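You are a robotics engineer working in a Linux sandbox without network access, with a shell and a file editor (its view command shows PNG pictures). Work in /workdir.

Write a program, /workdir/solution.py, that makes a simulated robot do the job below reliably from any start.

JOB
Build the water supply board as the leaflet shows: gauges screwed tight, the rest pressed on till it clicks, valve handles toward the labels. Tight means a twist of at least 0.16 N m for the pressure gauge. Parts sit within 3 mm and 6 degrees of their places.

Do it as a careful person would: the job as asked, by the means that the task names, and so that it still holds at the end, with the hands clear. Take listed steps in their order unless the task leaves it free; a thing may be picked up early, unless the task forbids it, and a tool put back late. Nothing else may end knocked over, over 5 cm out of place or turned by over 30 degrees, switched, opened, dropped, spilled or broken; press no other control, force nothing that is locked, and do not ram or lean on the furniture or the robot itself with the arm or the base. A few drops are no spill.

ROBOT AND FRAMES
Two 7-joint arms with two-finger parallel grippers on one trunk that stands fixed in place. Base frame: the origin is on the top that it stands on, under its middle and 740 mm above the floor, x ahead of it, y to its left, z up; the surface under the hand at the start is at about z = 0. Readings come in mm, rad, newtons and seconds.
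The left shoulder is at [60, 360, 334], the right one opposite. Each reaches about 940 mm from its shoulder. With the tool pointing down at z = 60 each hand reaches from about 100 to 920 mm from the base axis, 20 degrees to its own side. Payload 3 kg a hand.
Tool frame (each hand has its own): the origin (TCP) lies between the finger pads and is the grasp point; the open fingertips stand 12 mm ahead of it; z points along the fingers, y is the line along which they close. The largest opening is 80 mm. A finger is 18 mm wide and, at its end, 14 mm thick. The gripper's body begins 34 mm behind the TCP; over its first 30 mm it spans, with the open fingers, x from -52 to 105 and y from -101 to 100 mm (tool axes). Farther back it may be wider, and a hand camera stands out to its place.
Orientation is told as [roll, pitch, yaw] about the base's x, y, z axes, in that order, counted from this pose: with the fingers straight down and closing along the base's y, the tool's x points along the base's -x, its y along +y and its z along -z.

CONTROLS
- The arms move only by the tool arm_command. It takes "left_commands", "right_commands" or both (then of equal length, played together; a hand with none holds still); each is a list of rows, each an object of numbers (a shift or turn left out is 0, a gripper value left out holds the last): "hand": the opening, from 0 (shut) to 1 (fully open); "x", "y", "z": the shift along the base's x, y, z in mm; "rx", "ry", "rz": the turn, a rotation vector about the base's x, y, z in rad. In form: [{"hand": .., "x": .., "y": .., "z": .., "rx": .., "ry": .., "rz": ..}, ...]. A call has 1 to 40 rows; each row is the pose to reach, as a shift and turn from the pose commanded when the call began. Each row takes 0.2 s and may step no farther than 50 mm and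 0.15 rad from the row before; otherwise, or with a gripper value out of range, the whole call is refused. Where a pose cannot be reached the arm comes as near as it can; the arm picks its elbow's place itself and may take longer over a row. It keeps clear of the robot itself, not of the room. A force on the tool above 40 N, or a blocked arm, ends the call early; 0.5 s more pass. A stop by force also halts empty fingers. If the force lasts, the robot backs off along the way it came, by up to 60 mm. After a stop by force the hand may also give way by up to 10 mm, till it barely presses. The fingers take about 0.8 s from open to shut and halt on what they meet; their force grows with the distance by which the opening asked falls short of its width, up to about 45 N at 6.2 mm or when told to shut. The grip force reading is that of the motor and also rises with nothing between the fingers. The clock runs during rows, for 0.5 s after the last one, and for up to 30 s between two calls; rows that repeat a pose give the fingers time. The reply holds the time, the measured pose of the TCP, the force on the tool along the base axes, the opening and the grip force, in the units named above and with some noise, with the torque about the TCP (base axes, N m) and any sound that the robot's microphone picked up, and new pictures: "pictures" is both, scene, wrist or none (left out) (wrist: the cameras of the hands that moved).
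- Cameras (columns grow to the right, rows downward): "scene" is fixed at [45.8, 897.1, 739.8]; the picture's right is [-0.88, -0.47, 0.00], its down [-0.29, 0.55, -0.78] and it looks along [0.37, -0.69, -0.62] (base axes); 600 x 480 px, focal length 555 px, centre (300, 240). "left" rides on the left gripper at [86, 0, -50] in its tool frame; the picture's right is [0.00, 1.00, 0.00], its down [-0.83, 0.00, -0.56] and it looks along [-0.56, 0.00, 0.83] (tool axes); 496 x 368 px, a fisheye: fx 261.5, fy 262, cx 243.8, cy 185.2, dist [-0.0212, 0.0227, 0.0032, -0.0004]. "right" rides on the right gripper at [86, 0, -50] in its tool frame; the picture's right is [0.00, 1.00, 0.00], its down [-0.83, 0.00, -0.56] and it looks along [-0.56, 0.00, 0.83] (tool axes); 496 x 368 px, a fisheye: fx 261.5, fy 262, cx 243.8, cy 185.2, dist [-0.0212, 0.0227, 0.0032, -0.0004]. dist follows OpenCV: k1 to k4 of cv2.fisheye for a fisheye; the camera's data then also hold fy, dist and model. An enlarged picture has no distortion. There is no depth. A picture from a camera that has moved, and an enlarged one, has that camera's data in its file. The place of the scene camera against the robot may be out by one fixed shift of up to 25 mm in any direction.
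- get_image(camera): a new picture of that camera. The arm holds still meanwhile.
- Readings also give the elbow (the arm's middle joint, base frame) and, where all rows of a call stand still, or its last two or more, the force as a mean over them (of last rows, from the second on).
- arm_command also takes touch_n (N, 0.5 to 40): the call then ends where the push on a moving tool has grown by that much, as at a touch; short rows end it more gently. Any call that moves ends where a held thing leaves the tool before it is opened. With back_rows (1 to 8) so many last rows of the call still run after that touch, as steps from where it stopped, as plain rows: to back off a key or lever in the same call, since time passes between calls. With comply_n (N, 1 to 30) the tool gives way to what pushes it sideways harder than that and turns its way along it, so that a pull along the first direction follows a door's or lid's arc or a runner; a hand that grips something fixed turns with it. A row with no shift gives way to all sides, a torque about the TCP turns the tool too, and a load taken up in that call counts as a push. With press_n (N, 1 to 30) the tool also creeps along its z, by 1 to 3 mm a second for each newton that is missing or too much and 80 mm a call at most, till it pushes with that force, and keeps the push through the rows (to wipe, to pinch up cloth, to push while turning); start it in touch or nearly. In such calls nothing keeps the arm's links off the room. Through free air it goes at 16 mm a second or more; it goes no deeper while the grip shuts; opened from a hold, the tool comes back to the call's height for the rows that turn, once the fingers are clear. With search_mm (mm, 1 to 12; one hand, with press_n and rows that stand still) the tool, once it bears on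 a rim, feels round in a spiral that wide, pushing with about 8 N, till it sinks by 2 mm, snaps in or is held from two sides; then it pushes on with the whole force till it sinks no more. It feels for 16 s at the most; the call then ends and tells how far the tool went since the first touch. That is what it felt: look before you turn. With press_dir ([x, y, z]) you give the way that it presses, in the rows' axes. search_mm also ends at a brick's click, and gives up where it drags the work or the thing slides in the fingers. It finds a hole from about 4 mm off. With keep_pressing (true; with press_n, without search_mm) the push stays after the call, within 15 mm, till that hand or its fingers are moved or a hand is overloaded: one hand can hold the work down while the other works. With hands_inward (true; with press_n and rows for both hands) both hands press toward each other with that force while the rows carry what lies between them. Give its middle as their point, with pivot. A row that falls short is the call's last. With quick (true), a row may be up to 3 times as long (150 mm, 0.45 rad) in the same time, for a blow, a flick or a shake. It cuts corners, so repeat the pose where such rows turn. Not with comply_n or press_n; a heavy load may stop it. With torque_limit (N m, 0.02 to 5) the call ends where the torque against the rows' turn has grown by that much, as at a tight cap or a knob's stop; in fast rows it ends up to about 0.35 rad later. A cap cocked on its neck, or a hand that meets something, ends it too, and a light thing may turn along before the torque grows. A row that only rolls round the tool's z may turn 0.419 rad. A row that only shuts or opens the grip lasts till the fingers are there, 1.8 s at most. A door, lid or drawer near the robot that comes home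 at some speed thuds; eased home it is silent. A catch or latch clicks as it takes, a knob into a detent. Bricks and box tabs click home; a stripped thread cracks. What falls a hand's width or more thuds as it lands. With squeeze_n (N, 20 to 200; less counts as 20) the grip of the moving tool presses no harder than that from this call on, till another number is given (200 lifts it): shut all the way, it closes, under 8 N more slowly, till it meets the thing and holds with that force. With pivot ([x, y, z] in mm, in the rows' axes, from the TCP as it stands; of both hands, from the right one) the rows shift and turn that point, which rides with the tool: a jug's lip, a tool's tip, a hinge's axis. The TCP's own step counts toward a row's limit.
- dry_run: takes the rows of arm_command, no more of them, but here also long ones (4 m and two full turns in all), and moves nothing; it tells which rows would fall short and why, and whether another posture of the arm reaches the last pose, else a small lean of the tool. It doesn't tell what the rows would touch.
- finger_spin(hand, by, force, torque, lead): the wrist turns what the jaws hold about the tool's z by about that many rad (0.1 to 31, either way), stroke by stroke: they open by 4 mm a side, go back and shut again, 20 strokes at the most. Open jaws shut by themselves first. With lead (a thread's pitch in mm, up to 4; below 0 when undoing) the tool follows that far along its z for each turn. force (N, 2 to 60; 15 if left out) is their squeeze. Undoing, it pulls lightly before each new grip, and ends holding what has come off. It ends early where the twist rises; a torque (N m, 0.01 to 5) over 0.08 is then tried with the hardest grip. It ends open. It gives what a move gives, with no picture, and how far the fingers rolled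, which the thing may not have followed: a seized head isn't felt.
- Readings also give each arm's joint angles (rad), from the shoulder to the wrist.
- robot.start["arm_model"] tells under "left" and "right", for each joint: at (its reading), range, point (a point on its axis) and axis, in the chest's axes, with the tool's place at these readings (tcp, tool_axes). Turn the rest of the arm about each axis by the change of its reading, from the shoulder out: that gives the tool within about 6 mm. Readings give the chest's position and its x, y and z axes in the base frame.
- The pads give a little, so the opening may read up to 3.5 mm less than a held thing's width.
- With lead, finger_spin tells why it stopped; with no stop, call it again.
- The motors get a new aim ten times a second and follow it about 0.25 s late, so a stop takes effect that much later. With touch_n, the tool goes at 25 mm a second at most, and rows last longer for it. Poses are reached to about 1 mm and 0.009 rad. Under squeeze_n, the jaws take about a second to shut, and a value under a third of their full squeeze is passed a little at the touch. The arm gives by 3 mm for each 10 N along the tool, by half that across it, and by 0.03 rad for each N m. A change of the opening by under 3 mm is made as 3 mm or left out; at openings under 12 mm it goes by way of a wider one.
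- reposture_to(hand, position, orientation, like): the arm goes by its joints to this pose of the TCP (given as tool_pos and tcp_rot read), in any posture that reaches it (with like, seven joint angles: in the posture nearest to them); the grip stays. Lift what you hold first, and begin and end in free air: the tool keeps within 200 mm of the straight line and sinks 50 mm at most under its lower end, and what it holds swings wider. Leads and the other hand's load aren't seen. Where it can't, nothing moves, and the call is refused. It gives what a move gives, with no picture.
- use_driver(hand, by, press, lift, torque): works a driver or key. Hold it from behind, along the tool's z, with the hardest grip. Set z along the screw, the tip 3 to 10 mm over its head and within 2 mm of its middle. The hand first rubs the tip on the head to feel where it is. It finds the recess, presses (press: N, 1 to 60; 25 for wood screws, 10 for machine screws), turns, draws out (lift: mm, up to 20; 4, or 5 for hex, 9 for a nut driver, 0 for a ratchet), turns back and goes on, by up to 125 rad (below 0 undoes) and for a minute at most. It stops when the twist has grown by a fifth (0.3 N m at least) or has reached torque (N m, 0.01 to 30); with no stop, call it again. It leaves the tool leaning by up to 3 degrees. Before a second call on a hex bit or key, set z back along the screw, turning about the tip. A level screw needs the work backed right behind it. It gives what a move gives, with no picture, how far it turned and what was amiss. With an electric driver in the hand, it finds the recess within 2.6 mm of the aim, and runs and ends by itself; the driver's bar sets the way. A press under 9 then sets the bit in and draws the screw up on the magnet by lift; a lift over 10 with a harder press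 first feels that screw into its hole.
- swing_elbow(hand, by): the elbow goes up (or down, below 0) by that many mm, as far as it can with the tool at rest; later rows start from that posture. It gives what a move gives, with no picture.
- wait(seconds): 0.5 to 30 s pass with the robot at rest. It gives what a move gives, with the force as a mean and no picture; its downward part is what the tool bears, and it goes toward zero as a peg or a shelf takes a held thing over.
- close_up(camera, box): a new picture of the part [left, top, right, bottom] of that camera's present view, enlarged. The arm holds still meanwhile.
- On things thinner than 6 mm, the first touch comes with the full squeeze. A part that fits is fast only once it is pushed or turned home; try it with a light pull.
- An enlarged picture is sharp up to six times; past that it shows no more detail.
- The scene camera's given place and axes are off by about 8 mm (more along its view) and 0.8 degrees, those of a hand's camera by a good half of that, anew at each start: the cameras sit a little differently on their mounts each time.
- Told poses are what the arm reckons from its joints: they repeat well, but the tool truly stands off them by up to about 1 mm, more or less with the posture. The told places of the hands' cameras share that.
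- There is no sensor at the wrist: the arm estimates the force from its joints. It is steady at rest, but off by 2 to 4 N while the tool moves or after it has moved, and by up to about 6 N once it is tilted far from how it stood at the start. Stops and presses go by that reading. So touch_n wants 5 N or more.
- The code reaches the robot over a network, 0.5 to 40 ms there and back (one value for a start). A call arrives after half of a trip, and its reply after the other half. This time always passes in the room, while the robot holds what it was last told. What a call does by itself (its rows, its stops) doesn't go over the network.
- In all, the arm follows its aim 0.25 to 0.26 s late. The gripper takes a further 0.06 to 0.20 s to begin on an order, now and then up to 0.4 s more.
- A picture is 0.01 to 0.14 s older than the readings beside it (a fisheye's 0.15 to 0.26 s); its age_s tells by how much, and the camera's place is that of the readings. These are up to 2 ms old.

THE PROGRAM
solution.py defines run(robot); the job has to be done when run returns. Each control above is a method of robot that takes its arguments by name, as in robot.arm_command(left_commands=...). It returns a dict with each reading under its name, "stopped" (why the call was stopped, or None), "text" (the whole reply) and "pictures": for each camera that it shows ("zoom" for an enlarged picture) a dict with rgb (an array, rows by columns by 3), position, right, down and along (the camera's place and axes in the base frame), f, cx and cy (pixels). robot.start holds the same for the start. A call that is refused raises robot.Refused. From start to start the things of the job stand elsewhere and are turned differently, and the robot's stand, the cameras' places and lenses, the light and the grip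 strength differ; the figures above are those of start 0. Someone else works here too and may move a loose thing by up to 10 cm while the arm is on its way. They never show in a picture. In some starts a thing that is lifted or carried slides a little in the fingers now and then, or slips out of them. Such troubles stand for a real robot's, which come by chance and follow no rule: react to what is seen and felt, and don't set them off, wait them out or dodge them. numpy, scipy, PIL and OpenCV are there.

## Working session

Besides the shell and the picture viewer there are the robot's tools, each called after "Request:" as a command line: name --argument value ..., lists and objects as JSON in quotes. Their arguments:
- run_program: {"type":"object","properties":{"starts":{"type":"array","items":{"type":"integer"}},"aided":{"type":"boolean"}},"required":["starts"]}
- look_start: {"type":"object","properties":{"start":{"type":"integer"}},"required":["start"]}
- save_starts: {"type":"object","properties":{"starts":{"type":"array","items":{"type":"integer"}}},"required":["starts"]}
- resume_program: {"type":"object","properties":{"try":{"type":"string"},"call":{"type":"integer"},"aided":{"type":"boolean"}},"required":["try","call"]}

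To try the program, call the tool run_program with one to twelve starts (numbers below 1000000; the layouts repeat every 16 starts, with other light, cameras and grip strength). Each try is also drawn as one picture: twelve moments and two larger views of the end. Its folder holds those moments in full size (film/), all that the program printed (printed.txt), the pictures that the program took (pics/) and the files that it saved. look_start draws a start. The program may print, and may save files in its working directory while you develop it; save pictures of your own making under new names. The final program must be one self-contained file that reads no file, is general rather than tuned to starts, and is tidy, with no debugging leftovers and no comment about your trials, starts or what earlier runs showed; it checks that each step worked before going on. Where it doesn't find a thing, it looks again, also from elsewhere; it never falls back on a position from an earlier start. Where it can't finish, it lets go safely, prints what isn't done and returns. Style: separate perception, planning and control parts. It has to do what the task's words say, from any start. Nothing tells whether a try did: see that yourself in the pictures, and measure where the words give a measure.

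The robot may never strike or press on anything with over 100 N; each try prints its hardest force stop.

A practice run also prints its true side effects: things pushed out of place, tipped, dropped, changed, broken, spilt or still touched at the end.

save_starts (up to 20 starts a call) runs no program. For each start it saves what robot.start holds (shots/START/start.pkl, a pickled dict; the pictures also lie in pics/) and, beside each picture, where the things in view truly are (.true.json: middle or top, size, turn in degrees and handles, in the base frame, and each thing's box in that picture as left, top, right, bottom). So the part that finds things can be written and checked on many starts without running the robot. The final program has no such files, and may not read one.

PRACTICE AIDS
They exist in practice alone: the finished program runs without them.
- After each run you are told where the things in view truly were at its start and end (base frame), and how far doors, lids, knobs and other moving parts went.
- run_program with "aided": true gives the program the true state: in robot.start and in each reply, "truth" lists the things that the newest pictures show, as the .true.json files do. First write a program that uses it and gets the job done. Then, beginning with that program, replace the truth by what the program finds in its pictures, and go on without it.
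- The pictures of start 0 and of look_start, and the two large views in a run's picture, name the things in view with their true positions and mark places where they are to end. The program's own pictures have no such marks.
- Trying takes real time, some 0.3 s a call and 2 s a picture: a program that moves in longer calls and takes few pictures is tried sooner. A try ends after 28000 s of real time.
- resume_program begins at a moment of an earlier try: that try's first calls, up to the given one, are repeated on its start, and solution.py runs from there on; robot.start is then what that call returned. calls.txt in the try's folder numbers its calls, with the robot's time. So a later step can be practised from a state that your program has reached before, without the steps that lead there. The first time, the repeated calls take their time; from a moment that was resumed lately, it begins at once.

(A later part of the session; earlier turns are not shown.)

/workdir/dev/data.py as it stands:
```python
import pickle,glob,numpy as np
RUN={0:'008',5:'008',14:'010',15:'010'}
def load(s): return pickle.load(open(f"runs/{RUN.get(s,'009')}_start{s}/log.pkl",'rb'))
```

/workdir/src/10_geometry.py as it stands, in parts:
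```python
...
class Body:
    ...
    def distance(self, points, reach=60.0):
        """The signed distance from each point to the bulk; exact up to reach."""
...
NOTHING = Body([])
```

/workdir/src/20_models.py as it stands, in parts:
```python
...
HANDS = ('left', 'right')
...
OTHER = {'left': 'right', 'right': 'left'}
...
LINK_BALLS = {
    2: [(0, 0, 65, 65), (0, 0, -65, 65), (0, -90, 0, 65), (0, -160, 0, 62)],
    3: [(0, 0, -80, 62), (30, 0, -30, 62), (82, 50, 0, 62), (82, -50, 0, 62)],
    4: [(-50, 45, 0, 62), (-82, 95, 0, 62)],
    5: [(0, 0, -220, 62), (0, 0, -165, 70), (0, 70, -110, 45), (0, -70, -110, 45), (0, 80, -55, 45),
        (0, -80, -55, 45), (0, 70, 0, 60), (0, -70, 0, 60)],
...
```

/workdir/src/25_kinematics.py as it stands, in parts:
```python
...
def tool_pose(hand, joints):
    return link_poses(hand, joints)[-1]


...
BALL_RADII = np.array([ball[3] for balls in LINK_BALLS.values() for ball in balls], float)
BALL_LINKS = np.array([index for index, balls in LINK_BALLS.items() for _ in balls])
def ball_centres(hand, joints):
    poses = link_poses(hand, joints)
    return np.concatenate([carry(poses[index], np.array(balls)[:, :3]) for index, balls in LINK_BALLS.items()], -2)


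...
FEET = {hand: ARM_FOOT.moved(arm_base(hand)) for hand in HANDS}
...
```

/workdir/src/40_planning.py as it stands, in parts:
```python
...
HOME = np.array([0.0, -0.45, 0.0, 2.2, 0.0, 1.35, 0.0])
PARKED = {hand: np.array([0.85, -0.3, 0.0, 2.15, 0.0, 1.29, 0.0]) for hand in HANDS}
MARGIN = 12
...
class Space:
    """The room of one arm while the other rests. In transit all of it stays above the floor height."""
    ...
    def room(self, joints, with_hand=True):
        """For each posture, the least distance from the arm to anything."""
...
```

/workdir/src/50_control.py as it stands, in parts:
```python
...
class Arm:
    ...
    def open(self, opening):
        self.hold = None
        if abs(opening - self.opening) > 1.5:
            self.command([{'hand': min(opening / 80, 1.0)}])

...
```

```bash
cd /workdir; cat src/35_perception.py
```

```text
# ======================================================================================================
# Perception: finding the board and the parts
# ======================================================================================================

WOOD = np.array([0.19, 0.0, -0.26])
BARE_WOOD = np.stack(np.meshgrid(np.linspace(-30, -5, 12), np.linspace(-160, 160, 60), [BOARD_TOP]), -1)[:, :, 0]


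def match(body, turns, plan, evidence, palette, heights=(0.0,)):
    """Tries a body in each orientation all over the plan.

    evidence holds, for each view, its eye and a picture on the plan that speaks for (above zero) or against
    each colour of the palette. heights are those tried for the body's lowest point.
    Returns (score, pose) for each orientation, best first; the score is an area.
    """
    corners = body.corners()
    middle = (corners.min(0) + corners.max(0)) / 2
    count = int(1.35 * np.linalg.norm(corners - middle, axis=1).max() / plan.step) + 2
    padded = [cv2.copyMakeBorder(e, *[count] * 4, cv2.BORDER_CONSTANT) for _, e in evidence]
    lookups, found = {}, []
    for orientation in turns:
        rest = round((carry(orientation, middle)[2] - carry(orientation, corners)[:, 2].min()) / 2) * 2
        centred = orientation @ pose(-middle)
        placed = body.moved(pose(plan.centre) @ centred)
        maps = [cv2.matchTemplate(picture, plan.draw(placed, eye, palette, count).astype(np.float32), cv2.TM_CCORR)
                for (eye, _), picture in zip(evidence, padded)]
        best = (-np.inf, None)
        for height in heights:
            z = rest + height
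            if z not in lookups:
                places = plan.points * (1, 1, 0) + z * UP
                lookups[z] = places, [(plan.cell(places, eye) + plan.count).astype(np.float32) for eye, _ in evidence]
            places, cells = lookups[z]
            total = sum(cv2.remap(m, c, None, cv2.INTER_LINEAR) for m, c in zip(maps, cells))
            _, score, _, (column, row) = cv2.minMaxLoc(total)
            score *= plan.step ** 2 / len(maps) * (1 - 0.001 * height)
            if score > best[0]:
                best = (score, pose(places[row, column]) @ centred)
        found.append(best)
    return sorted(found, key=lambda entry: -entry[0])


def find_board(view):
    """The rough pose of the board from its wood and its coloured labels, or None."""
    plan = Plan((330, 0, BOARD_TOP), 420, 4)
    seen, palette = plan.colours(view), ('wood', 'red', 'blue')
    evidence = np.stack([seen['wood'] - 0.5, 6 * seen['red'], 6 * seen['blue'] + seen['paper']], -1)
    evidence = (evidence * view.shows(plan.points)[..., None]).astype(np.float32)
    turns = [turn(UP, yaw) for yaw in np.arange(-60, 61, 2) * DEG]
    score, T = match(BOARD_BASE + BOARD_LABELS, turns, plan, [(view.eye, evidence)], palette)[0]
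    return shift(z=-T[2, 3]) @ T if score > 20000 else None


def calibrate(board, views):
    """Finds the board's pose and each camera's true pose and colour cast from views of the labels.

    Returns the pose and how well each view agrees with it.
    """
    cameras = list({id(view.calibration): view.calibration for view in views}.values())
    for camera in cameras:
        wood = [np.log(view.sample(carry(board, BARE_WOOD), 1.0) + 6.0).reshape(-1, 3)
                for view in views if view.calibration is camera]
        logs = np.concatenate(wood)
        camera.cast = np.median(logs - logs[:, 1:2], axis=0) - WOOD

    def placed(x):
        for camera, offset in zip(cameras, x[4:].reshape(-1, 6)):
            camera.offset = offset.copy()
        for view in views:
            view.update()
        return board @ pose(x[:3]) @ turn(UP, x[3])

    def misfit(x):
        motion = placed(x) @ back
        return np.concatenate([e.misfit(motion) for e in edges])

    spread = np.array([20, 20, 0.3, 0.1] + [5, 5, 10, 0.01, 0.01, 0.01] * len(cameras))
    x = np.r_[np.zeros(4), np.concatenate([camera.offset for camera in cameras])]
    for span in (16, 13, 9, 6, 4, 3, 2, 1.5):
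        back = inverse(placed(x))
        found = [find_edges(BOARD_LABELS.moved(placed(x)), BOARD_BASE.moved(placed(x)), view, span, 4)
                 for view in views]
        edges = [e for e in found if e]
        x = solve(misfit, *edge_weights(edges, span), x, spread)
    board = placed(x)
    return board, [agreement(e, board @ back) if e else 0.0 for e in found]


PART_COLOURS = ('brass', 'red', 'blue', 'black', 'white')
DOUBT = 0.4


class Patch:
    """What some views show of a square of the bench, less what the known things account for."""

    def __init__(self, centre, half, step, views, known):
        self.plan, self.views = Plan(centre, half, step), views
        self.evidence = []
        for view in views:
            open_to_view = view.shows(self.plan.points) & ~view.hides(self.plan.points)
            self.evidence.append({colour: (likeness - np.float32(DOUBT)) * open_to_view
                                  for colour, likeness in self.plan.colours(view).items() if colour in PART_COLOURS})
        self.discount(known)

    def discount(self, body):
        body = Body(s for s in body.near(self.plan.centre, 1.5 * self.plan.count * self.plan.step + 40).solids
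                    if s.colour != 'wood')
        for view, evidence in zip(self.views, self.evidence):
            mask = cv2.dilate(self.plan.draw(body, view.eye, ('any',)), np.ones((3, 3), np.uint8)) > 0
            for picture in evidence.values():
                picture[mask] = 0

    def forget(self, part, colours):
        for view, evidence in zip(self.views, self.evidence):
            mask = cv2.dilate(self.plan.draw(part.body, view.eye, ('any',)), np.ones((3, 3), np.uint8)) > 0
            for colour in colours:
                evidence[colour][mask] = -DOUBT

    def amount(self, colour):
        """The largest area of a colour that any view shows."""
        return max((evidence[colour] > 0).sum() for evidence in self.evidence) * self.plan.step ** 2

    def search(self, kind, turns):
        """The best score and pose for a kind of part in each of these orientations, best first."""
        pictures = [(view.eye, np.stack([evidence[c] * weight for c, weight in kind.colours.items()], -1))
                    for view, evidence in zip(self.views, self.evidence)]
        return match(kind.body, turns, self.plan, pictures, tuple(kind.colours), (0, 5, 10, 16))

    def fill(self, part):
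        """For each of a part's colours: the area that should show it, and the share that does."""
        palette = tuple(part.kind.colours)
        areas, sums = np.full(len(palette), 1e-3), np.zeros(len(palette))
        for view, evidence in zip(self.views, self.evidence):
            pictures = np.stack([evidence[colour] for colour in palette], -1)
            masks = self.plan.draw(part.body, view.eye, palette) * (pictures != 0)
            areas += masks.sum((0, 1))
            sums += (masks * (pictures + DOUBT)).sum((0, 1))
        return areas * self.plan.step ** 2 / len(self.views), sums / areas

    def confirms(self, part):
        areas, shares = self.fill(part)
        return bool(np.all((shares > 0.4) | (areas < 60)) and np.average(shares, weights=areas) > 0.6)


def refine(part, views, known):
    """Finds how a part rests near where it is thought to be. Returns None if the views don't bear it out."""
    kind = part.kind
    patch = Patch(part.centre, 1.2 * kind.radius + 10, max(1.2, kind.radius / 60), views, known)
    near = known.near(part.centre, kind.radius + 30)
    ranked = patch.search(kind, kind.rests if kind.is_round else [pose(axes=part.pose[:3, :3])])
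    if ranked[0][0] <= 0:
        return None
    fits = [fit_pose(kind.body, T, views, near, (6, 6, 3, 0.001, 0.001, 0.3))
            for score, T in ranked[:5] if score > 0.6 * ranked[0][0]]
    score, T = ranked[0]
    for _ in range(6):
        better = patch.search(kind, [pose(axes=T[:3, :3]) @ turn(axis, side * 6 / kind.radius)
                                     for axis in np.eye(3)[:2 if kind.is_round else 3] for side in (1, -1)])[0]
        if better[0] < 1.01 * score:
            break
        score, T = better
    starts = [T, max(fits, key=lambda fit: fit[1])[0]]
    leaning = [fit_pose(kind.body, start, views, near, (6, 6, 4, 0.2, 0.2, 0.2)) for start in starts]
    T, agreed = max(fits + [(T, agreed - 0.06) for T, agreed in leaning], key=lambda fit: fit[1])
    part = Part(kind, T)
    part.dbg = agreed, patch.fill(part)
    return part if agreed > 0.3 and patch.confirms(part) else None


def clear_views(centre, half, views, count):
    """The views that show a square of the bench best."""
    points = Plan(centre, half, half / 3).points

    def merit(view):
        share = np.mean(view.shows(points) & ~view.hides(points))
        return share ** 2 * unit(view.eye - centre)[2] ** 3 / view.grain(centre)

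    ranked = sorted(((merit(view), k) for k, view in enumerate(views)), reverse=True)
    return [views[k] for value, k in ranked[:count] if value > 0.2 * ranked[0][0]]


def find_parts(centre, half, views, known, kinds):
    """The parts of these kinds whose middles lie in a square of the bench."""
    reach = max(kind.radius for kind in kinds)
    patch = Patch(centre, half + reach, max(2.5, reach / 30), views, known)
    found = []
    for kind in kinds:
        for _ in range(5):
            if patch.amount('brass') < kind.area or any(patch.amount(c) < 60 for c in kind.colours if c in ROW_X):
                break
            score, T = patch.search(kind, kind.rests)[0]
            if score < 0.35 * (kind.area or 1000):
                break
            rough = Part(kind, T)
            part = refine(rough, clear_views(rough.centre, 0.7 * kind.radius, views, 3), known)
            if part:
                known += part.body
                found.append(part)
            elif kind is not STOP:
                patch.forget(rough, set(kind.colours) - {'brass'})
                continue
            patch.discount((part or rough).body)
    return [part for part in found if np.abs(part.centre - centre)[:2].max() < half + 10]


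def find_pegboard(board, views, known):
    """The pose of the pegboard, from its wood, or None."""
    plan = Plan(carry(board, (0, 0, PEGBOARD_TOP)), 650, 5)
    total, count = 0, 1e-3
    for view in views:
        weight = view.shows(plan.points) & ~view.hides(plan.points) & (unit(view.eye - plan.points)[..., 2] > 0.7)
        seen = plan.colours(view)
        total, count = total + weight * (seen['wood'] + seen['brass'] - 0.5), count + weight
    evidence = (total / count * (known.distance(plan.points) > 3))[..., None].astype(np.float32)
    turns = [pose(axes=board[:3, :3]) @ turn(UP, yaw) for yaw in np.arange(-90, 90, 4) * DEG]
    score, T = match(PEGBOARD_PLATE, turns, plan, [(plan.centre + 1e5 * UP, evidence)], ('wood',))[0]
    if score < 8000:
        return None
    return fit_pose(PEGBOARD_PLATE, shift(z=-T[2, 3]) @ T, clear_views(T[:3, 3], 130, views, 3), known,
                    (10, 10, 0.01, 1e-4, 1e-4, 0.1), (10, 6, 4, 3))[0]


def fit_held(part, tool, views, others):
    """The pose of a held part, which lies centred between the pads, and how well the views agree."""
    closing = tool[:3, 1]
    axes = np.roll(axes_from(closing, part.pose[:3, 2] + 0.01 * tool[:3, 2]), -1, axis=1)
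    spin = 0.001 if part.kind.is_round else 0.2
    fits = [fit_pose(part.kind.body, part.pose, views, others, (4, 1.5, 5, 0.002, swing, spin), spans, axes)
            for swing, spans in ((0.002, (7, 5, 3, 2, 1.2)), (0.2, (12, 8, 5, 3, 2, 1.2)))]
    return fits[1] if fits[1][1] > fits[0][1] + 0.05 else fits[0]


class Tile:
    """A square of the bench and the enlarged pictures taken of it."""

    def __init__(self, centre, half, furniture):
        self.centre, self.half, self.views = centre, half, []
        points = Plan(centre, half - 10, (half - 10) / 2.999).points.reshape(-1, 3)
        self.points = points[furniture.distance(points) > 12]
        self.times_seen = np.zeros(len(self.points))

    def holds(self, point):
        return np.abs(point - self.centre)[:2].max() < self.half

    def unseen(self):
        return self.points[self.times_seen < 2]

    def is_seen(self):
        return len(self.unseen()) <= 2

    def gains_by(self, view):
        """Whether an enlargement of this view would add much."""
        sight, points = view.eye - self.centre, self.unseen()
        if self.is_seen() or unit(sight)[2] < np.sin(52 * DEG) or not view.shows(self.centre, 70):
            return False
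        return (all(angle_between(sight, other.eye - self.centre) > 22 * DEG for other in self.views)
                and np.mean(view.shows(points) & ~view.hides(points)) > 0.8)

    def add(self, view):
        self.views.append(view)
        self.times_seen += view.shows(self.points) & ~view.hides(self.points)
```

```bash
cd /workdir; cat src/40_planning.py
```

```text
# ======================================================================================================
# Planning
# ======================================================================================================

class Bench:
    """What is known of the workplace."""

    def __init__(self, board):
        self.board = board
        self.pegboard = NOTHING
        self.loose = []
        self.fitted = {}

    def seat(self, place):
        return self.board @ shift(ROW_X[place.row], 0, CLIP_FLOOR) @ place.seat

    def missing(self, kind):
        """How many parts of a kind are still needed and not yet found."""
        needed = sum(place.kind is kind and place not in self.fitted for step in STEPS for place in step)
        return max(0, needed - sum(part.kind is kind for part in self.loose))

    def furniture(self):
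        return (LEAFLET + NEXT_BENCH).moved(self.board)

    def supports(self):
        return (BENCH_TOP + BOARD_BASE).moved(self.board) + self.pegboard

    def things(self, but=()):
        """All that lies on the bench."""
        parts = [part for part in [*self.fitted.values(), *self.loose] if part not in but]
        return sum((part.body for part in parts), (BOARD_BASE + BOARD_LABELS).moved(self.board) + self.pegboard)

    def obstacles(self, but=()):
        return self.things(but) + self.furniture() + BENCH_TOP.moved(self.board)

    def finished(self):
        """The parts as they will stand on the finished board."""
        return sum((place.kind.body.moved(self.seat(place)) for step in STEPS for place in step), NOTHING)

    def grid(self, pitch, border):
        """Points spread over the bench top."""
        xs, ys = (np.linspace(low + border, high - border, int(round((high - low - 2 * border) / pitch)) + 1)
                  for low, high in zip(BENCH_LOW, BENCH_HIGH))
        return carry(self.board, np.array([(x, y, 0) for y in ys for x in xs]))


JOINT_WEIGHT = np.array([1.2, 1.2, 0.8, 0.8, 0.5, 0.5, 0.3])
HOME = np.array([0.0, -0.45, 0.0, 2.2, 0.0, 1.35, 0.0])
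PARKED = {hand: np.array([0.85, -0.3, 0.0, 2.15, 0.0, 1.29, 0.0]) for hand in HANDS}
MARGIN = 12


def joint_distance(a, b):
    return np.linalg.norm((a - b) * JOINT_WEIGHT, axis=-1)


def strain(joints):
    """How awkward a posture is: joints near their ends, or the elbow and the forearm twisted."""
    to_end = np.minimum(joints - JOINT_LOW, JOINT_HIGH - joints)
    return (0.15 / (to_end + 0.02)).sum(-1) + 0.25 * joints[..., 2] ** 2 + 0.1 * joints[..., 4] ** 2


class Space:
    """The room of one arm while the other rests. In transit all of it stays above the floor height."""

    def __init__(self, hand, obstacles, other_joints, load=NOTHING, floor=68):
        self.hand, self.floor = hand, floor
        self.tall = Body(s for s in (obstacles + MAST + FEET[OTHER[hand]]).solids if s.corners[:, 2].max() > floor)
        self.other = ball_centres(OTHER[hand], other_joints)
        load = load.skin(25) if load.solids else np.zeros((0, 3))
        self.load = load[np.unique(np.round(load / 16), axis=0, return_index=True)[1]]
        self.radii = np.r_[BALL_RADII, np.full(len(self.load), 10.0)]
        self.links = np.r_[BALL_LINKS, np.full(len(self.load), 8)]

    def beside(self, other_joints):
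        space = copy.copy(self)
        space.other = ball_centres(OTHER[self.hand], other_joints)
        return space

    def room(self, joints, with_hand=True):
        """For each posture, the least distance from the arm to anything."""
        centres = np.concatenate([ball_centres(self.hand, joints), carry(tool_pose(self.hand, joints), self.load)], 1)
        chosen = self.links < (9 if with_hand else 8)
        centres, radii, links = centres[:, chosen], self.radii[chosen], self.links[chosen]
        outer = links >= 5
        gaps = np.minimum(self.tall.distance(centres, 120), centres[..., 2] - self.floor + MARGIN)
        gaps = np.minimum(gaps, (np.minimum((950, 880, 1150) - centres, centres + (330, 880, 0))).min(-1))
        gaps[:, outer] = np.minimum(gaps[:, outer], FEET[self.hand].distance(centres[:, outer], 120))
        for mine, theirs, their_radii in ((links >= 7, centres[:, links <= 3], radii[links <= 3]),
                                          (links > 2, self.other[None], BALL_RADII)):
            apart = np.linalg.norm(centres[:, mine, None] - theirs[:, None], axis=-1) - their_radii
            gaps[:, mine] = np.minimum(gaps[:, mine], apart.min(-1))
        return (gaps - radii).min(1)

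    def reach(self, path, near):
        """The best posture at the first pose from which the tool can go straight through the others.

        Returns its cost and the postures at all the poses, or None.
        """
        options = postures(self.hand, path[0])
        if len(options):
            options = options[self.room(options) > MARGIN]
        if not len(options):
            return None
        chain, cost = [options], strain(options) + joint_distance(options, near)
        for T in path[1:]:
            further = postures(self.hand, T, 144)
            if not len(further):
                return None
            steps = joint_distance(chain[-1][:, None], further)
            chain.append(further[steps.argmin(1)])
            blocked = (steps.min(1) > 0.8) | (self.room(chain[-1], with_hand=False) < MARGIN)
            cost = cost + strain(chain[-1]) / len(path) + 100 * blocked
        best = cost.argmin()
        return (cost[best], [options[best] for options in chain]) if cost[best] < 12 else None

    def route(self, start, goal, chance, direct=True):
        """Postures to pass through, the goal last, or None."""
        ends = np.array([start, goal])
        margin = min(MARGIN, self.room(ends).min() - 2)

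        def free(a, b):
            count = int(joint_distance(a, b) / 0.03) + 3
            return self.room(np.linspace(a, b, count)).min() > margin

        if direct and free(start, goal):
            return [goal]
        for scatter in (0.15, 0.35, 0.6):
            along, homeward = chance.uniform(-0.3, 1.3, (150, 1)).clip(0, 1), chance.uniform(0, 1, (150, 1))
            vias = start + along * (goal - start)
            vias += homeward * (HOME - vias) * (0.5, 1, 1, 1, 1, 1, 0) + chance.normal(0, scatter, vias.shape)
            vias = vias.clip(JOINT_LOW + 0.15, JOINT_HIGH - 0.15)
            nodes = np.concatenate([ends, vias[self.room(vias) > 3 * MARGIN][:45]])
            lengths = joint_distance(nodes[:, None], nodes) + 0.2
            lengths[0, 1] = lengths[1, 0] = 0
            checked = set()
            for _ in range(150):
                before = dijkstra(lengths, indices=0, return_predecessors=True)[1]
                if before[1] < 0:
                    break
                way = [1]
                while way[0]:
                    way.insert(0, before[way[0]])
                for a, b in zip(way, way[1:]):
                    if (a, b) not in checked and not free(nodes[a], nodes[b]):
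                        lengths[a, b] = lengths[b, a] = 0
                        break
                    checked.add((a, b))
                else:
                    return list(nodes[way[1:]])
        return None


def plan_look(space, near, points, distance, blockers, earlier=(), azimuths=range(0, 360, 30), elevations=(56, 72)):
    """A posture from which the hand's camera sees the points, from another side than the earlier eyes did."""
    target, options = points.mean(0), []
    for azimuth, elevation in itertools.product(azimuths, elevations):
        level = carry(turn(UP, azimuth * DEG), EX)
        outward = level * np.cos(elevation * DEG) + UP * np.sin(elevation * DEG)
        eye = target + distance * outward
        apart = min([angle_between(outward, other - target) for other in earlier], default=np.pi)
        fault = 12 * blockers.blocks(eye, points).mean() + 8 * ramp(apart, 55 * DEG, 10 * DEG)
        for roll in (0, 50, -50):
            camera = pose(eye, axes_from(-outward, np.cross(level, UP))) @ turn(UP, roll * DEG)
            options.append((fault + abs(roll) / 100, camera @ inverse(CAMERA_MOUNT)))
    best = (np.inf, None)
    for fault, T in sorted(options, key=lambda option: option[0]):
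        found = space.reach([T], near) if fault + 1 < best[0] else None
        if found and fault + found[0] < best[0]:
            best = (fault + found[0], found[1][0])
    return best[1]


@dataclass(eq=False)
class Grasp:
    """The tool's pose in a part's frame, and the width that the fingers find there."""
    local: np.ndarray
    width: float
    upright: bool = False
    merit: float = 0.0
    spare: float = 12.0

    @property
    def opening(self):
        return self.width + self.spare


@lru_cache(maxsize=None)
def hand_skin(opening):
    """Points on the fingers, and on the rest of the hand."""
    solids = hand_body(opening).solids
    return Body(solids[:4]).skin(6), Body(solids[4:]).skin(14)


def hand_room(poses, opening, obstacles):
    """For each tool pose, the least distance to the obstacles from the fingers and from the rest of the hand."""
    return [obstacles.distance(carry(poses, points), 20).min(-1) for points in hand_skin(round(opening))]


def upright_grasps(kind):
    """The grasps from above by which a part can be fitted. A valve's handle stays in the camera's sight."""
    point, width = kind.upright
    yaws = range(0, 360, 15) if kind.is_round else range(-105, 106, 15) if kind in VALVES.values() else (0, 180)
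    return [Grasp(pose(point) @ turn(UP, (yaw + 180) * DEG) @ FINGERS_DOWN, width, True, 10.0) for yaw in yaws]


def side_grasps(part):
    """All other grasps that come down on a part steeply enough."""
    up = part.pose[2, :3]
    top = axes_from(UP, up + 1e-3 * EX)
    angles = np.arange(0, 360, 15) * DEG
    rays = np.stack([np.cos(angles), np.sin(angles), 0 * angles], 1) @ top.T
    across = [(np.cross(UP, ray), ray * np.sin(lean) + UP * np.cos(lean)) for ray in rays for lean in angles[:13]]
    along = [(UP, ray) for ray in rays]
    grasps = []
    for holds, ways, base in ((part.kind.grips, across, 0.0), (part.kind.pinches, along, -3.0)):
        ways = [(closing, outward) for closing, outward in ways
                if outward @ up > np.cos(50 * DEG) and abs(closing @ up) < np.sin(33 * DEG)]
        for (rank, (point, width)), (closing, outward), flip, rise in itertools.product(
                enumerate(holds), ways, (1, -1), (3.5, 7)):
            local = pose(point + rise * outward, axes_from(-outward, flip * np.cross(outward, closing)))
            merit = base - 0.25 * rank - 0.3 * rise - 3 * angle_between(outward, up) - 4 * abs(closing @ up)
            grasps.append(Grasp(local, width, merit=merit))
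    return grasps


def approach(T):
    """The way down to a tool pose: from above it, by a point behind it."""
    behind = T @ shift(z=-40)
    return [shift(z=T[2, 3] + 110 - behind[2, 3]) @ behind, behind, T]


def free_grasps(part, obstacles):
    """The grasps of a resting part for which the hand has room, best first."""
    grasps = [g for g in upright_grasps(part.kind) if (part.pose @ g.local)[2, 2] < -np.cos(50 * DEG)]
    grasps += side_grasps(part)
    obstacles, found = obstacles.near(part.centre, 330), []
    for width in {grasp.width for grasp in grasps}:
        group = [grasp for grasp in grasps if grasp.width == width]
        fingers, rest = hand_room(np.array([grasp.local for grasp in group]), width + 6, part.kind.body)
        group = list(itertools.compress(group, (fingers > 1) & (rest > 3)))
        for spare in (12, 7) if group else ():
            poses = part.pose @ np.array([grasp.local for grasp in group])
            fingers, rest = hand_room(poses, width + spare, obstacles)
            merits = 1.2 * np.minimum(fingers, 3.3) + 0.4 * np.minimum(rest, 12) + 0.25 * spare
            found += [replace(grasp, merit=grasp.merit + merit, spare=spare)
                      for grasp, merit, ok in zip(group, merits, (fingers > 0.8) & (rest > 3)) if ok]
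    for grasp in sorted(found, key=lambda grasp: -grasp.merit):
        way = np.array(approach(part.pose @ grasp.local))
        if min(room.min() for room in hand_room(np.r_[way[:2], way[2:] @ shift(z=-18)], grasp.opening, obstacles)) > 1:
            yield grasp


def taking_grasps(kind, held):
    """The upright grasps by which the other hand can take over a part so held, best first."""
    grasps = upright_grasps(kind)
    poses = inverse(held.local) @ np.array([grasp.local for grasp in grasps])
    giver = hand_body(held.width) + Body(hand_body(held.opening).solids[:4])
    rooms = np.array([hand_room(shift(z=-away) @ poses @ shift(z=-back), opening, giver)
                      for opening, back, away in ((grasps[0].width, 0, 0), (grasps[0].width, 0, -20),
                                                  (grasps[0].opening, 0, 0), (grasps[0].opening, 20, 0))])
    fingers, rest = rooms.min(0)
    merits = np.minimum(fingers, 6) + 0.3 * np.minimum(rest, 15)
    return [grasps[k] for k in np.argsort(-merits, kind='stable')
            if fingers[k] > 2 and rest[k] > 6 and merits[k] > merits.max() - 1.5]


@dataclass
class Pick:
    hand: str
    part: Part
    grasp: Grasp
    posture: np.ndarray


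def plan_picks(part, obstacles, to_fit, hands=HANDS):
    """Ways to pick up a part, best first; to fit it, only those that lead to an upright grasp."""
    spaces = {hand: Space(hand, obstacles, PARKED[OTHER[hand]]) for hand in hands}
    for grasp in itertools.islice(free_grasps(part, obstacles + TRUNK), 250):
        if to_fit and not grasp.upright and not taking_grasps(part.kind, grasp):
            continue
        reached = {hand: spaces[hand].reach(approach(part.pose @ grasp.local), HOME) for hand in hands}
        for hand in sorted(filter(reached.get, hands), key=lambda hand: reached[hand][0]):
            yield Pick(hand, part, grasp, reached[hand][1][0])


@dataclass
class Hold:
    """A part in a hand: how it is held, and an orientation in which it can be put down."""
    kind: Kind
    grasp: Grasp
    attitude: np.ndarray

    def part(self, tool):
        return Part(self.kind, tool @ inverse(self.grasp.local))


@dataclass
class Meeting:
    giving_posture: np.ndarray
    taking_posture: np.ndarray
    grasp: Grasp


STAND_OFF = shift(z=-70)


def plan_meetings(bench, giver, hold, near):
    """Ways for the hands to meet over the bench, so that the other takes the part upright; best first."""
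    taker, obstacles = OTHER[giver], bench.obstacles()
    spots = bench.grid(90, 130)
    over_board = BOARD_BASE.moved(bench.board).distance(spots) < 40
    faults = np.abs(spots - (380, 0, 0)) @ (1 / 250, 1 / 300, 0) + 1.2 * over_board
    faults += 10 * ((bench.furniture() + TRUNK).distance(spots, 150) < 130)
    options = []
    for (rank, grasp), k, yaw, tip, height in itertools.product(
            enumerate(taking_grasps(hold.kind, hold.grasp)[:6]), np.argsort(faults)[:8],
            (0, 30, -30, 60, -60), (0, 25, -25), (175, 260)):
        fault = faults[k] + 0.1 * rank + abs(yaw) / 90 + abs(tip) / 60 + height / 120
        options.append((fault, grasp, pose(spots[k] + height * UP) @ turn(UP, yaw * DEG) @ turn(EX, tip * DEG)))
    options.sort(key=lambda option: option[0])
    spaces = {hand: Space(hand, obstacles, PARKED[OTHER[hand]]) for hand in HANDS}
    for batch in range(0, min(len(options), 1200), 60):
        found = []
        for fault, grasp, spot in options[batch:batch + 60]:
            a, b = hold.grasp.local[:3, 2], grasp.local[:3, 2]
            between = pose(grasp.local[:3, 3], axes_from(a + b + 0.01 * hold.grasp.local[:3, 0], a - b))
            T = spot @ pose(axes=axes_from(-UP, -SIDE[giver] * EY)) @ inverse(between)
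            giving = spaces[giver].reach([T @ hold.grasp.local, T @ hold.grasp.local @ STAND_OFF], near)
            if giving:
                space = spaces[taker].beside(giving[1][0])
                taking = space.reach([T @ grasp.local @ STAND_OFF, T @ grasp.local], HOME)
                if taking:
                    found.append((fault + giving[0] + taking[0], Meeting(giving[1][0], taking[1][0], grasp)))
        yield from (meeting for _, meeting in sorted(found, key=lambda entry: entry[0])[:3])


def plan_seatings(bench, space, hold, place, near):
    """Ways to bring a held part down on its place, best first, as (posture above it, the part's pose)."""
    obstacles, found = bench.obstacles(), []
    for yaw in range(0, 360, 30) if hold.kind.is_round else (0,):
        seat = bench.seat(place) @ turn(UP, yaw * DEG)
        T = seat @ hold.grasp.local
        if min(hand_room(T, hold.grasp.opening, obstacles)) > 1.5:
            reached = space.reach([shift(z=110) @ T, shift(z=40) @ T, T], near)
            if reached:
                found.append((reached[0], reached[1][0], seat))
    return [entry[1:] for entry in sorted(found, key=lambda entry: entry[0])]


def plan_put_downs(bench, space, hold, tool):
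    """Ways to lay a held part on a free spot of the bench, best first, as (posture above it, the part's pose)."""
    spots, obstacles = bench.grid(45, 70), bench.obstacles() + TRUNK
    around = bench.things() + bench.finished() + bench.furniture() + TRUNK
    room = np.minimum(around.distance(spots + 12 * UP, 200) - 0.6 * hold.kind.radius, 85)
    order = np.argsort(np.linalg.norm(spots - tool[:3, 3], axis=1) / 25 - room)
    for spot in spots[order[:40]]:
        found = []
        for yaw in range(0, 360, 30):
            T = turn(UP, yaw * DEG) @ pose(axes=hold.attitude) @ pose(-hold.kind.middle)
            T = pose(spot - carry(T, hold.kind.body.corners())[:, 2].min() * UP) @ T
            at = T @ hold.grasp.local
            clear = around.distance(carry(T, hold.kind.body.skin(12))).min() > 10
            if clear and hand_room(at, hold.grasp.opening, obstacles)[1] > 5:
                reached = space.reach(approach(at), HOME)
                if reached:
                    found.append((reached[0], reached[1][0], T))
        if found:
            yield min(found, key=lambda entry: entry[0])[1:]
```

```bash
cd /workdir; cat src/50_control.py src/60_job.py; cat dev/hooks.py dev/r1.py dev/lib.py
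```

```text
# ======================================================================================================
# Control
# ======================================================================================================

class Setback(Exception):
    """A step didn't go as planned. where is the spot that needs another look, if there is one."""

    def __init__(self, message, where=None):
        super().__init__(message)
        self.where = where


class Rig:
    """The robot and its latest readings."""

    def __init__(self, robot):
        self.robot, self.readings = robot, dict(robot.start)
        self.arms = {hand: Arm(self, hand) for hand in HANDS}

    def call(self, control, **arguments):
        try:
            reply = getattr(self.robot, control)(**arguments)
        except self.robot.Refused as refusal:
            raise Setback(f'{control} was refused: {refusal}') from refusal
        self.readings.update(reply)
        return reply

    def body(self):
        return sum((arm_body(arm.hand, arm.joints) + hand_body(arm.opening).moved(arm.pose)
                    for arm in self.arms.values()), TRUNK)


def clicked(reply):
    return any(sound in str(reply.get('heard')) for sound in ('snap', 'click'))


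class Arm:
    """One arm with its hand and camera."""

    def __init__(self, rig, hand):
        self.rig, self.hand, self.hold = rig, hand, None
        self.calibration, self.chance = Calibration(), np.random.default_rng(0)
        self.lens = View(rig.call('get_image', camera=hand)['pictures'][hand], self.calibration)

    def reading(self, name):
        return np.array(self.rig.readings[f'{self.hand}_{name}'], float)

    @property
    def pose(self):
        return pose(self.reading('tool_pos'), Rotation.from_euler('xyz', self.reading('tcp_rot')).as_matrix()) @ FINGERS_DOWN

    @property
    def joints(self):
        return self.reading('joint angles')

    @property
    def opening(self):
        return float(self.reading('grip_width'))

    @property
    def part(self):
        return self.hold.part(self.pose)

    def picture(self, scenery=NOTHING):
        reply = self.rig.call('get_image', camera=self.hand)
        return View(reply['pictures'][self.hand], self.calibration, self.rig.body() + scenery)

    def close_up(self, centre, half, scenery=NOTHING):
        """An enlarged picture of all within half of a point."""
        self.lens.told = self.pose @ CAMERA_MOUNT
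        self.lens.update()
        middle = self.lens.project(centre).clip(20, self.lens.size - 20)
        radius = self.lens.focal[0] * np.arctan(half / np.linalg.norm(centre - self.lens.eye))
        box = np.r_[(middle - radius).clip(0, None), np.minimum(middle + radius, self.lens.size)]
        reply = self.rig.call('close_up', camera=self.hand, box=[int(round(edge)) for edge in box])
        return View(reply['pictures']['zoom'], self.calibration, self.rig.body() + scenery)

    def check_hold(self):
        if self.hold and self.opening < self.hold.grasp.width - 4:
            lost, self.hold = self.part, None
            raise Setback(f'the {lost.kind.name} slipped out of the {self.hand} hand', lost.centre)

    def command(self, rows, **options):
        reply = self.rig.call('arm_command', **{f'{self.hand}_commands': rows}, **options)
        self.check_hold()
        return reply

    def rows(self, path, step):
        """Rows that lead the tool straight through the poses, at most step apart."""
        start, rows = self.pose, []
        for a, b in zip([start, *path], path):
            move, rotation = difference(a, b)
            count = int(max(np.linalg.norm(move) / step, np.linalg.norm(rotation) / 0.1)) + 1
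            for share in np.arange(1, count + 1) / count:
                T = pose(share * move + a[:3, 3]) @ turn(rotation, share) @ pose(axes=a[:3, :3])
                rows.append(dict(zip(('x', 'y', 'z', 'rx', 'ry', 'rz'), map(float, np.concatenate(difference(start, T))))))
        return rows

    def can_follow(self, path):
        reply = self.rig.call('dry_run', **{f'{self.hand}_commands': self.rows(path, 40)})
        return not any('fall short' in key for key in reply)

    def short_of(self, T):
        return np.linalg.norm(T[:3, 3] - self.pose[:3, 3])

    def move(self, *path, step=30):
        """Goes straight through the poses in free air."""
        for _ in range(3):
            if self.command(self.rows(path, step))['stopped']:
                break
            if self.short_of(path[-1]) < 1.5:
                return
            path = path[-1:]
        if self.short_of(path[-1]) > 8:
            raise Setback(f'the {self.hand} hand was held up', self.pose[:3, 3])

    def feel(self, T, force=8):
        """Goes slowly toward a pose, till it touches something. Returns how far it stopped short."""
        self.command(self.rows([T], max(4.0, self.short_of(T) / 36)), touch_n=force)
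        return self.short_of(T)

    def travel(self, space, goal):
        """Goes by its joints to a posture. Returns whether it got there."""
        for attempt in range(4):
            route = space.route(self.joints, goal, self.chance, direct=attempt == 0)
            if route is None:
                return False
            if all(self.swing(posture) for posture in route):
                return True
        return False

    def swing(self, goal):
        start = self.joints
        count = int(np.abs(goal - start).max() / 0.8) + 1
        for posture in np.linspace(start, goal, count + 1)[1:]:
            T = tool_pose(self.hand, posture)
            angles = Rotation.from_matrix((T @ FINGERS_DOWN)[:3, :3]).as_euler('xyz')
            try:
                reply = self.rig.call('reposture_to', hand=self.hand, position=T[:3, 3].tolist(),
                                      orientation=angles.tolist(), like=posture.tolist())
            except Setback:
                return False
            self.check_hold()
            if reply['stopped'] and self.short_of(T) > 10:
                raise Setback(f'the {self.hand} arm was stopped: {reply["stopped"]}', self.pose[:3, 3])
        return True

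    def open(self, opening):
        self.hold = None
        if abs(opening - self.opening) > 1.5:
            self.command([{'hand': min(opening / 80, 1.0)}])

    def shut(self):
        """Shuts the fingers with their whole force. Returns the width that they found."""
        self.command([{'hand': 0.0}] * 2)
        return self.opening

    def press(self, force, seconds, **options):
        """Presses straight down, then eases off. Returns whether something clicked, and the tool's lowest height."""
        reply = self.command([{'z': 0.0}] * int(seconds / 0.2), press_n=force, press_dir=[0, 0, -1], **options)
        lowest = self.pose[2, 3]
        self.ease()
        return clicked(reply), lowest

    def shove(self, depth):
        """A short, sharp push down, for what takes more than a steady press may give."""
        replies = [self.command([{'z': 0.0}] * 5, press_n=25, press_dir=[0, 0, -1]),
                   self.command([{'z': -depth}, {'z': -depth}, {'z': 6.0}])]
        self.ease()
        return any(map(clicked, replies))

    def ease(self):
        """Takes the push off what the tool bears on."""
        for _ in range(3):
            push = self.reading('force')[2]
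            if push < 6:
                return
            self.command([{'z': 0.3 * (push - 2)}])


# ======================================================================================================
# The job
# ======================================================================================================

class Crew:
    """The two arms at the bench: one works while the other keeps out of the way."""

    def __init__(self, robot):
        self.rig = Rig(robot)
        self.arms, self.bench = self.rig.arms, None

    def space(self, arm):
        other = self.arms[OTHER[arm.hand]]
        load = arm.hold.part(np.eye(4)).body if arm.hold else NOTHING
        if self.bench is None:
            return Space(arm.hand, NOTHING, other.joints, load, floor=360)
        obstacles = self.bench.obstacles() + (other.part.body if other.hold else NOTHING)
        return Space(arm.hand, obstacles, other.joints, load)

    def travel(self, arm, posture):
        return arm.travel(self.space(arm), posture)

    def park(self, arm):
        if joint_distance(arm.joints, PARKED[arm.hand]) > 0.2 and not self.travel(arm, PARKED[arm.hand]):
            raise Setback(f'the {arm.hand} arm found no way to its rest')

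    def use(self, hand):
        self.park(self.arms[OTHER[hand]])
        return self.arms[hand]


class Scout:
    """Looks about, and keeps what is known of the bench up to date."""

    def __init__(self, crew):
        self.crew = crew

    @property
    def bench(self):
        return self.crew.bench

    def scenery(self):
        return self.bench.furniture() if self.bench else NOTHING

    def aim(self, arm, points, distance, earlier=(), blockers=NOTHING, **limits):
        """Brings the arm's camera to where it sees the points. Returns whether it could."""
        other = self.crew.arms[OTHER[arm.hand]]
        blockers += self.scenery() + TRUNK + arm_body(other.hand, other.joints)
        posture = plan_look(self.crew.space(arm), arm.joints, points, distance, blockers,
                            [view.eye for view in earlier], **limits)
        arm.open(80)
        return posture is not None and self.crew.travel(arm, posture)

    def get_bearings(self):
        """Finds the board, and learns from its labels how the cameras really sit."""
        for arm in self.crew.arms.values():
            arm.move(shift(z=max(0.0, 430 - arm.pose[2, 3])) @ arm.pose)
        for hand, (x, y) in itertools.product(HANDS, ((330, 0), (400, 200), (400, -200))):
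            arm = self.crew.use(hand)
            if not self.aim(arm, np.array([(x, y, 0.0)]), 530, elevations=(72, 86)):
                continue
            board = find_board(arm.picture())
            if board is None:
                continue
            self.crew.bench = Bench(board)
            views = [view for hand in HANDS for view in self.view_labels(self.crew.use(hand))]
            self.bench.board, scores = calibrate(board, views)
            if np.median(scores) > 0.6:
                return
            self.crew.bench = None
        raise Setback('the board was not found')

    def view_labels(self, arm):
        side, views = SIDE[arm.hand], []
        for y, distance, azimuth in ((0, 400, 180), (110, 210, 180), (-100, 210, 180), (-100, 210, 270),
                                     (0, 400, 270), (110, 210, 90), (0, 380, 90), (0, 210, 30)):
            centre = carry(self.bench.board, (-40, side * y, BOARD_TOP))
            if self.aim(arm, centre[None], distance, azimuths=[side * azimuth + k for k in (0, -20, 20)]):
                views.append(arm.close_up(centre, 0.62 * distance))
        return views

    def survey(self, around=None):
        """Looks over the bench, or over all near a point, square by square and from two sides."""
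        bench = self.bench
        centres = [centre + BOARD_TOP * UP for centre in bench.grid(210, 105)
                   if around is None or np.abs(centre - around)[:2].max() < 250]
        tiles = [Tile(centre, 105, bench.furniture() + TRUNK) for centre in centres]
        wide = []
        for hand in HANDS:
            for tile in sorted(tiles, key=lambda tile: -SIDE[hand] * tile.centre[1]):
                for _ in range(3 if SIDE[hand] * tile.centre[1] > -60 else 0):
                    if tile.is_seen() or not self.aim(self.crew.use(hand), tile.unseen(), 420, tile.views,
                                                      elevations=(62, 78)):
                        break
                    arm = self.crew.arms[hand]
                    wide.append(arm.picture(self.scenery()))
                    for other in tiles:
                        if other is tile or other.gains_by(wide[-1]):
                            other.add(arm.close_up(other.centre, 165, self.scenery()))
        bench.loose = [part for part in bench.loose if not any(tile.holds(part.centre) for tile in tiles)]
        self.wide, self.tiles = wide, tiles
        self.interpret(wide, tiles, around)

    def interpret(self, wide, tiles, around):
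        bench = self.bench
        if around is None:
            found = find_pegboard(bench.board, wide, BOARD_BASE.moved(bench.board) + bench.furniture())
            bench.pegboard = NOTHING if found is None else PEGBOARD.moved(found)
        for tile in tiles:
            kinds = [kind for kind in HEADERS.values() if bench.missing(kind)]
            views = clear_views(tile.centre, 200, wide, 3)
            if kinds and views:
                bench.loose += find_parts(tile.centre, tile.half, views, bench.things(), kinds)
        for tile in tiles:
            if tile.views:
                bench.loose += find_parts(tile.centre, tile.half, tile.views[:4], bench.things(), FITTINGS)


# ---- development hooks ----
import pickle as _pk, time as _tm
np.set_printoptions(precision=1,suppress=True,linewidth=200)
_LOG=[]; _T0=_tm.time(); _TRUTH={}
_call=Rig.call
def _logged(self,control,**a):
    try: r=_call(self,control,**a)
    except Setback as e:
        print('   [refused]',str(e)[:230]); raise
    if control in('get_image','close_up'):
        pic=list(r['pictures'].values())[0]
        _LOG.append(dict(pic=pic,cam=a['camera'],tag=control,state={k:v for k,v in self.readings.items() if k.startswith(('left_','right_'))},truth=r.get('truth')))
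        pic['index']=len(_LOG)-1
    else:
        odd=[f'{k}: {str(v)[:150]}' for k,v in r.items() if 'short' in k or 'reach' in k or k=='heard' or (k=='stopped' and v and 'touch' not in v)]
        if odd: print('   [%s]'%control,*odd)
    return r
Rig.call=_logged
_vinit=View.__init__
def _vi(self,picture,*a,**k):
    _vinit(self,picture,*a,**k); self.index=picture.get('index')
View.__init__=_vi
def _say(*a): print('%5.0f'%(_tm.time()-_T0),*a,flush=True)
def run(robot):
    crew=Crew(robot); sc=Scout(crew); sc.get_bearings(); n=len(_LOG)
    _say(crew.bench.board[:3,3],round(heading(crew.bench.board[:3,0])/DEG,2),[a.calibration.offset*[1,1,1,57.3,57.3,57.3] for a in crew.arms.values()],n)
    sc.interpret=lambda *a:None
    sc.survey()
    _say(len(sc.wide),len(_LOG)-n-len(sc.wide),[len(t.unseen()) for t in sc.tiles],crew.rig.readings['time_s'])
    _pk.dump(dict(log=_LOG,n=n,board=crew.bench.board,cal={h:(a.calibration.offset,a.calibration.cast) for h,a in crew.arms.items()},wide=[v.index for v in sc.wide],tiles=[(t.centre,[v.index for v in t.views]) for t in sc.tiles]),open('log.pkl','wb'))
import glob,sys,pickle,time
sys.path.insert(0,'/workdir/dev')
for _f in sorted(glob.glob('/workdir/src/*.py')): exec(compile(open(_f).read(),_f,'exec'))
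from data import load
from sheet import sheet
np.set_printoptions(precision=2,suppress=True,linewidth=160)
def overlay(view,bodies,crop=None,size=400,others=None,gamma=.75,edges=True):
    """crop=(centre,half) in mm"""
    if crop is None: lo=np.zeros(2); k=size/view.size.max()
    else:
        r=crop[1]/view.grain(crop[0]); lo=view.project(np.array(crop[0],float))-r; k=size/(2*r)
    im=cv2.warpAffine(view.rgb,np.array([[k,0,-lo[0]*k],[0,k,-lo[1]*k]]),(size,size),flags=cv2.INTER_CUBIC)
    im=np.ascontiguousarray((255*(im/255.)**gamma).astype(np.uint8))
    for b in bodies:
        try: P=outline_points(b,others or NOTHING,view,max(.5,4*view.grain(b.centres.mean(0))/k))[0]
        except ValueError: continue
        for u,v in (view.project(P)-lo)*k: cv2.circle(im,(int(u*16),int(v*16)),12,(0,255,0),-1,shift=4)
    return im
KINDS={'hot ball valve':VALVES['red'],'cold ball valve':VALVES['blue'],'brass end stop':STOP,'pressure gauge':GAUGE,'hot water header':HEADERS['red'],'cold water header':HEADERS['blue']}
def cover_of(state):
    b=NOTHING
    for h in HANDS:
        q=np.array(state[h+'_joint angles']); T=pose(state[h+'_tool_pos'],Rotation.from_euler('xyz',state[h+'_tcp_rot']).as_matrix())@FINGERS_DOWN
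        b=b+arm_body(h,q)+hand_body(state[h+'_grip_width']).moved(T)
    return b
def tilt_of(T): return angle_between(T[:3,2],UP)/DEG
```

View /workdir/start0/pics/000_scene.png

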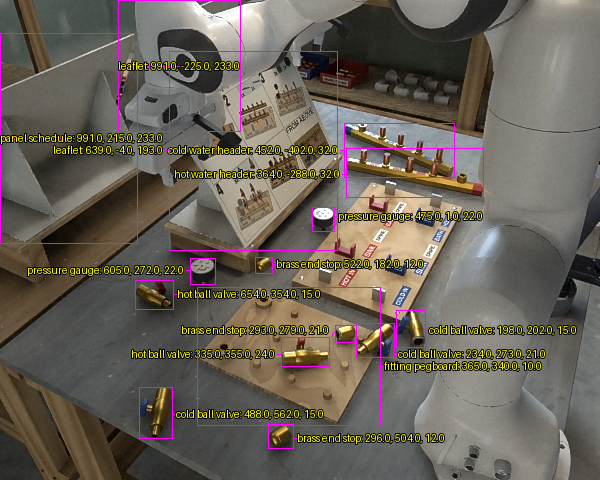

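```bash
cd /workdir; cat dev/t_p2.py dev/data.py dev/sheet.py; ls runs | tail -30; ls shots; ls my | head -50
```

```text
exec(open('/workdir/dev/lib.py').read())
C=pickle.load(open('my/cal.pkl','rb'))
def truth_of(L):
    seen={}
    for e in L:
        for t in e['truth'] or []:
            if t['name'] in KINDS and not any(n==t['name'] and np.linalg.norm(np.array(c)-t['centre'])<6 for n,c in seen): seen[(t['name'],tuple(t['centre']))]=t
    return list(seen.values())
for s in map(int,sys.argv[1:]):
    L=load(s); B,cc=C[s]; cal={h:Calibration(*cc[h]) for h in cc}; t0=time.time()
    stand=(LEAFLET+NEXT_BENCH).moved(B)+TRUNK
    V=[View(e['pic'],cal[e['cam']],cover_of(e['state'])+stand) for e in L if e['tag']=='survey']
    known=(BOARD_BASE+BOARD_LABELS).moved(B)
    P=find_pegboard(B,V,known+stand); t1=time.time()
    tp=[t for e in L for t in e['truth'] or [] if 'peg' in t['name']]
    print(s,'peg',P[:2,3]-(tp[0]['centre'][:2] if tp else 0),round(heading(P[:3,0])/DEG-(tp[0]['yaw']+90 if tp else 0),1),round(t1-t0,1))
    known+=PEGBOARD.moved(P); found=[]
    for half,kinds,tiles in ((200,list(HEADERS.values()),[(x,y) for x in(-170,230) for y in(-400,0,400)]),(100,[*VALVES.values(),GAUGE,STOP],[(x,y) for x in(-270,-70,130,330) for y in range(-500,501,200)])):
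        for x,y in tiles:
            c=carry(B,(x,y,18.)); vs=clear_views(c,half,V,3)
            if not vs: continue
            for p in find_parts(c,half,vs,known,kinds): found.append(p); known+=p.body
    T=truth_of(L); errs=[]
    for p in found:
        d=[np.linalg.norm(p.centre-t['centre']) if KINDS[t['name']] is p.kind else 1e3 for t in T]
        if T and min(d)<15: t=T.pop(int(np.argmin(d))); errs.append(f"{min(d):.0f}/{abs(tilt_of(p.pose)-t['tilt']):.0f}")
        else: print('   extra',p.kind.name,p.centre.round(),round(tilt_of(p.pose)),p.dbg)
    for t in T: print('   missed',t['name'],t['centre'],t['tilt'])
    print('  ',' '.join(errs),round(time.time()-t1,1),flush=True)
import pickle,glob,numpy as np
RUN={0:'008',5:'008',14:'010',15:'010'}
def load(s): return pickle.load(open(f"runs/{RUN.get(s,'009')}_start{s}/log.pkl",'rb'))
import sys,pickle,numpy as np
from PIL import Image, ImageDraw
def sheet(ims,out,cols=4,labels=None):
    w=max(i.shape[1] for i in ims); h=max(i.shape[0] for i in ims)
    rows=(len(ims)+cols-1)//cols
    M=Image.new('RGB',(w*min(cols,len(ims)),h*rows))
    d=ImageDraw.Draw(M)
    for j,i in enumerate(ims):
        M.paste(Image.fromarray(np.asarray(i).astype(np.uint8)),((j%cols)*w,(j//cols)*h))
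        d.text(((j%cols)*w+3,(j//cols)*h+3),str(labels[j] if labels else j),fill=(255,255,0))
    M.save(out)
if __name__=='__main__':
    L=pickle.load(open(sys.argv[1]+'/log.pkl','rb'))
    idx=[int(a) for a in sys.argv[3:]] or range(len(L))
    sheet([L[i]['pic']['rgb'] for i in idx],'my/sheet.png',int(sys.argv[2]),[f"{i} {L[i]['tag']}" for i in idx])
006_start7
007_start7
008_start0
008_start5
009_start1
009_start10
009_start11
009_start12
009_start13
009_start2
009_start3
009_start4
009_start6
009_start7
009_start8
009_start9
010_start14
010_start15
011_start7
012_start7
013_start7
014_start7
015_start7
016_start7
017_start7
018_start7
019_start7
020_start7
021_start7
022_start7
0
1
10
11
12
13
14
15
2
3
4
5
6
7
8
9
a.txt
b.txt
brd.png
cal.pkl
cal2.py
leaf.png
m0.png
m1.png
m2.png
m3.png
o.png
s0.png
sheet.png
t.py
truths.py
```

```bash
cd /workdir; python - <<'E'
import re
s=open('src/40_planning.py').read()
s=s.replace("PARKED = {hand: np.array([0.85, -0.3, 0.0, 2.15, 0.0, 1.29, 0.0]) for hand in HANDS}","PARKED = np.array([-0.85, -0.3, 0.0, 2.0, 0.0, 1.44, 0.0])")
s=s.replace("PARKED[OTHER[hand]]","PARKED")
s=s.replace("""        gaps = np.minimum(self.tall.distance(centres, 120), centres[..., 2] - self.floor + MARGIN)
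        gaps = np.minimum(gaps, (np.minimum((950, 880, 1150) - centres, centres + (330, 880, 0))).min(-1))
        gaps[:, outer] = np.minimum(gaps[:, outer], FEET[self.hand].distance(centres[:, outer], 120))
""","""        gaps = np.minimum((950, 880, 1150) - centres, centres + (330, 880, -80)).min(-1)
        gaps = np.minimum(gaps, self.tall.distance(centres, 120))
""") if False else s
open('src/40_planning.py','w').write(s)
s=open('src/60_job.py').read()
s=s.replace("PARKED[arm.hand]","PARKED")
open('src/60_job.py','w').write(s)
E
cat > dev/t_s.py <<'E'
exec(open('/workdir/dev/lib.py').read())
for h in HANDS:
    for nm,q in (('home',HOME),('park',PARKED)):
        T=tool_pose(h,q); c=ball_centres(h,q)
        print(h,nm,T[:3,3].round(),T[:3,2].round(2),T[:3,0].round(2))
        print('  ',[ (int(k),int((c[BALL_LINKS==k,2]-BALL_RADII[BALL_LINKS==k]).min())) for k in LINK_BALLS], c.min(0).round(), c.max(0).round())
        for fl in (68,360):
            print('  room',fl,Space(h,NOTHING,PARKED,floor=fl).room(q[None]))
E
python dev/t_s.py
```

```text
left home [486. 360. 464.] [ 0.04 -0.   -1.  ] [-1.   -0.   -0.04]
   [(2, 269), (3, 484), (4, 633), (5, 607), (6, 597), (7, 548), (8, 445)] [-43. 280. 334.] [521. 440. 718.]
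  room 68 [50.]
  room 360 [-79.]
left park [367. 709. 485.] [ 0.  0. -1.] [-0.66 -0.75 -0.  ]
   [(2, 269), (3, 497), (4, 642), (5, 632), (6, 619), (7, 570), (8, 467)] [ 11. 308. 334.] [427. 762. 729.]
  room 68 [50.]
  room 360 [-79.]
right home [ 486. -360.  464.] [ 0.04 -0.   -1.  ] [-1.   -0.   -0.04]
   [(2, 269), (3, 484), (4, 633), (5, 607), (6, 597), (7, 548), (8, 445)] [ -43. -440.  334.] [ 521. -280.  718.]
  room 68 [50.]
  room 360 [-79.]
right park [ 367. -709.  485.] [ 0. -0. -1.] [-0.66  0.75 -0.  ]
   [(2, 269), (3, 497), (4, 642), (5, 632), (6, 619), (7, 570), (8, 467)] [  11. -762.  334.] [ 427. -308.  729.]
  room 68 [50.]
  room 360 [-79.]
```

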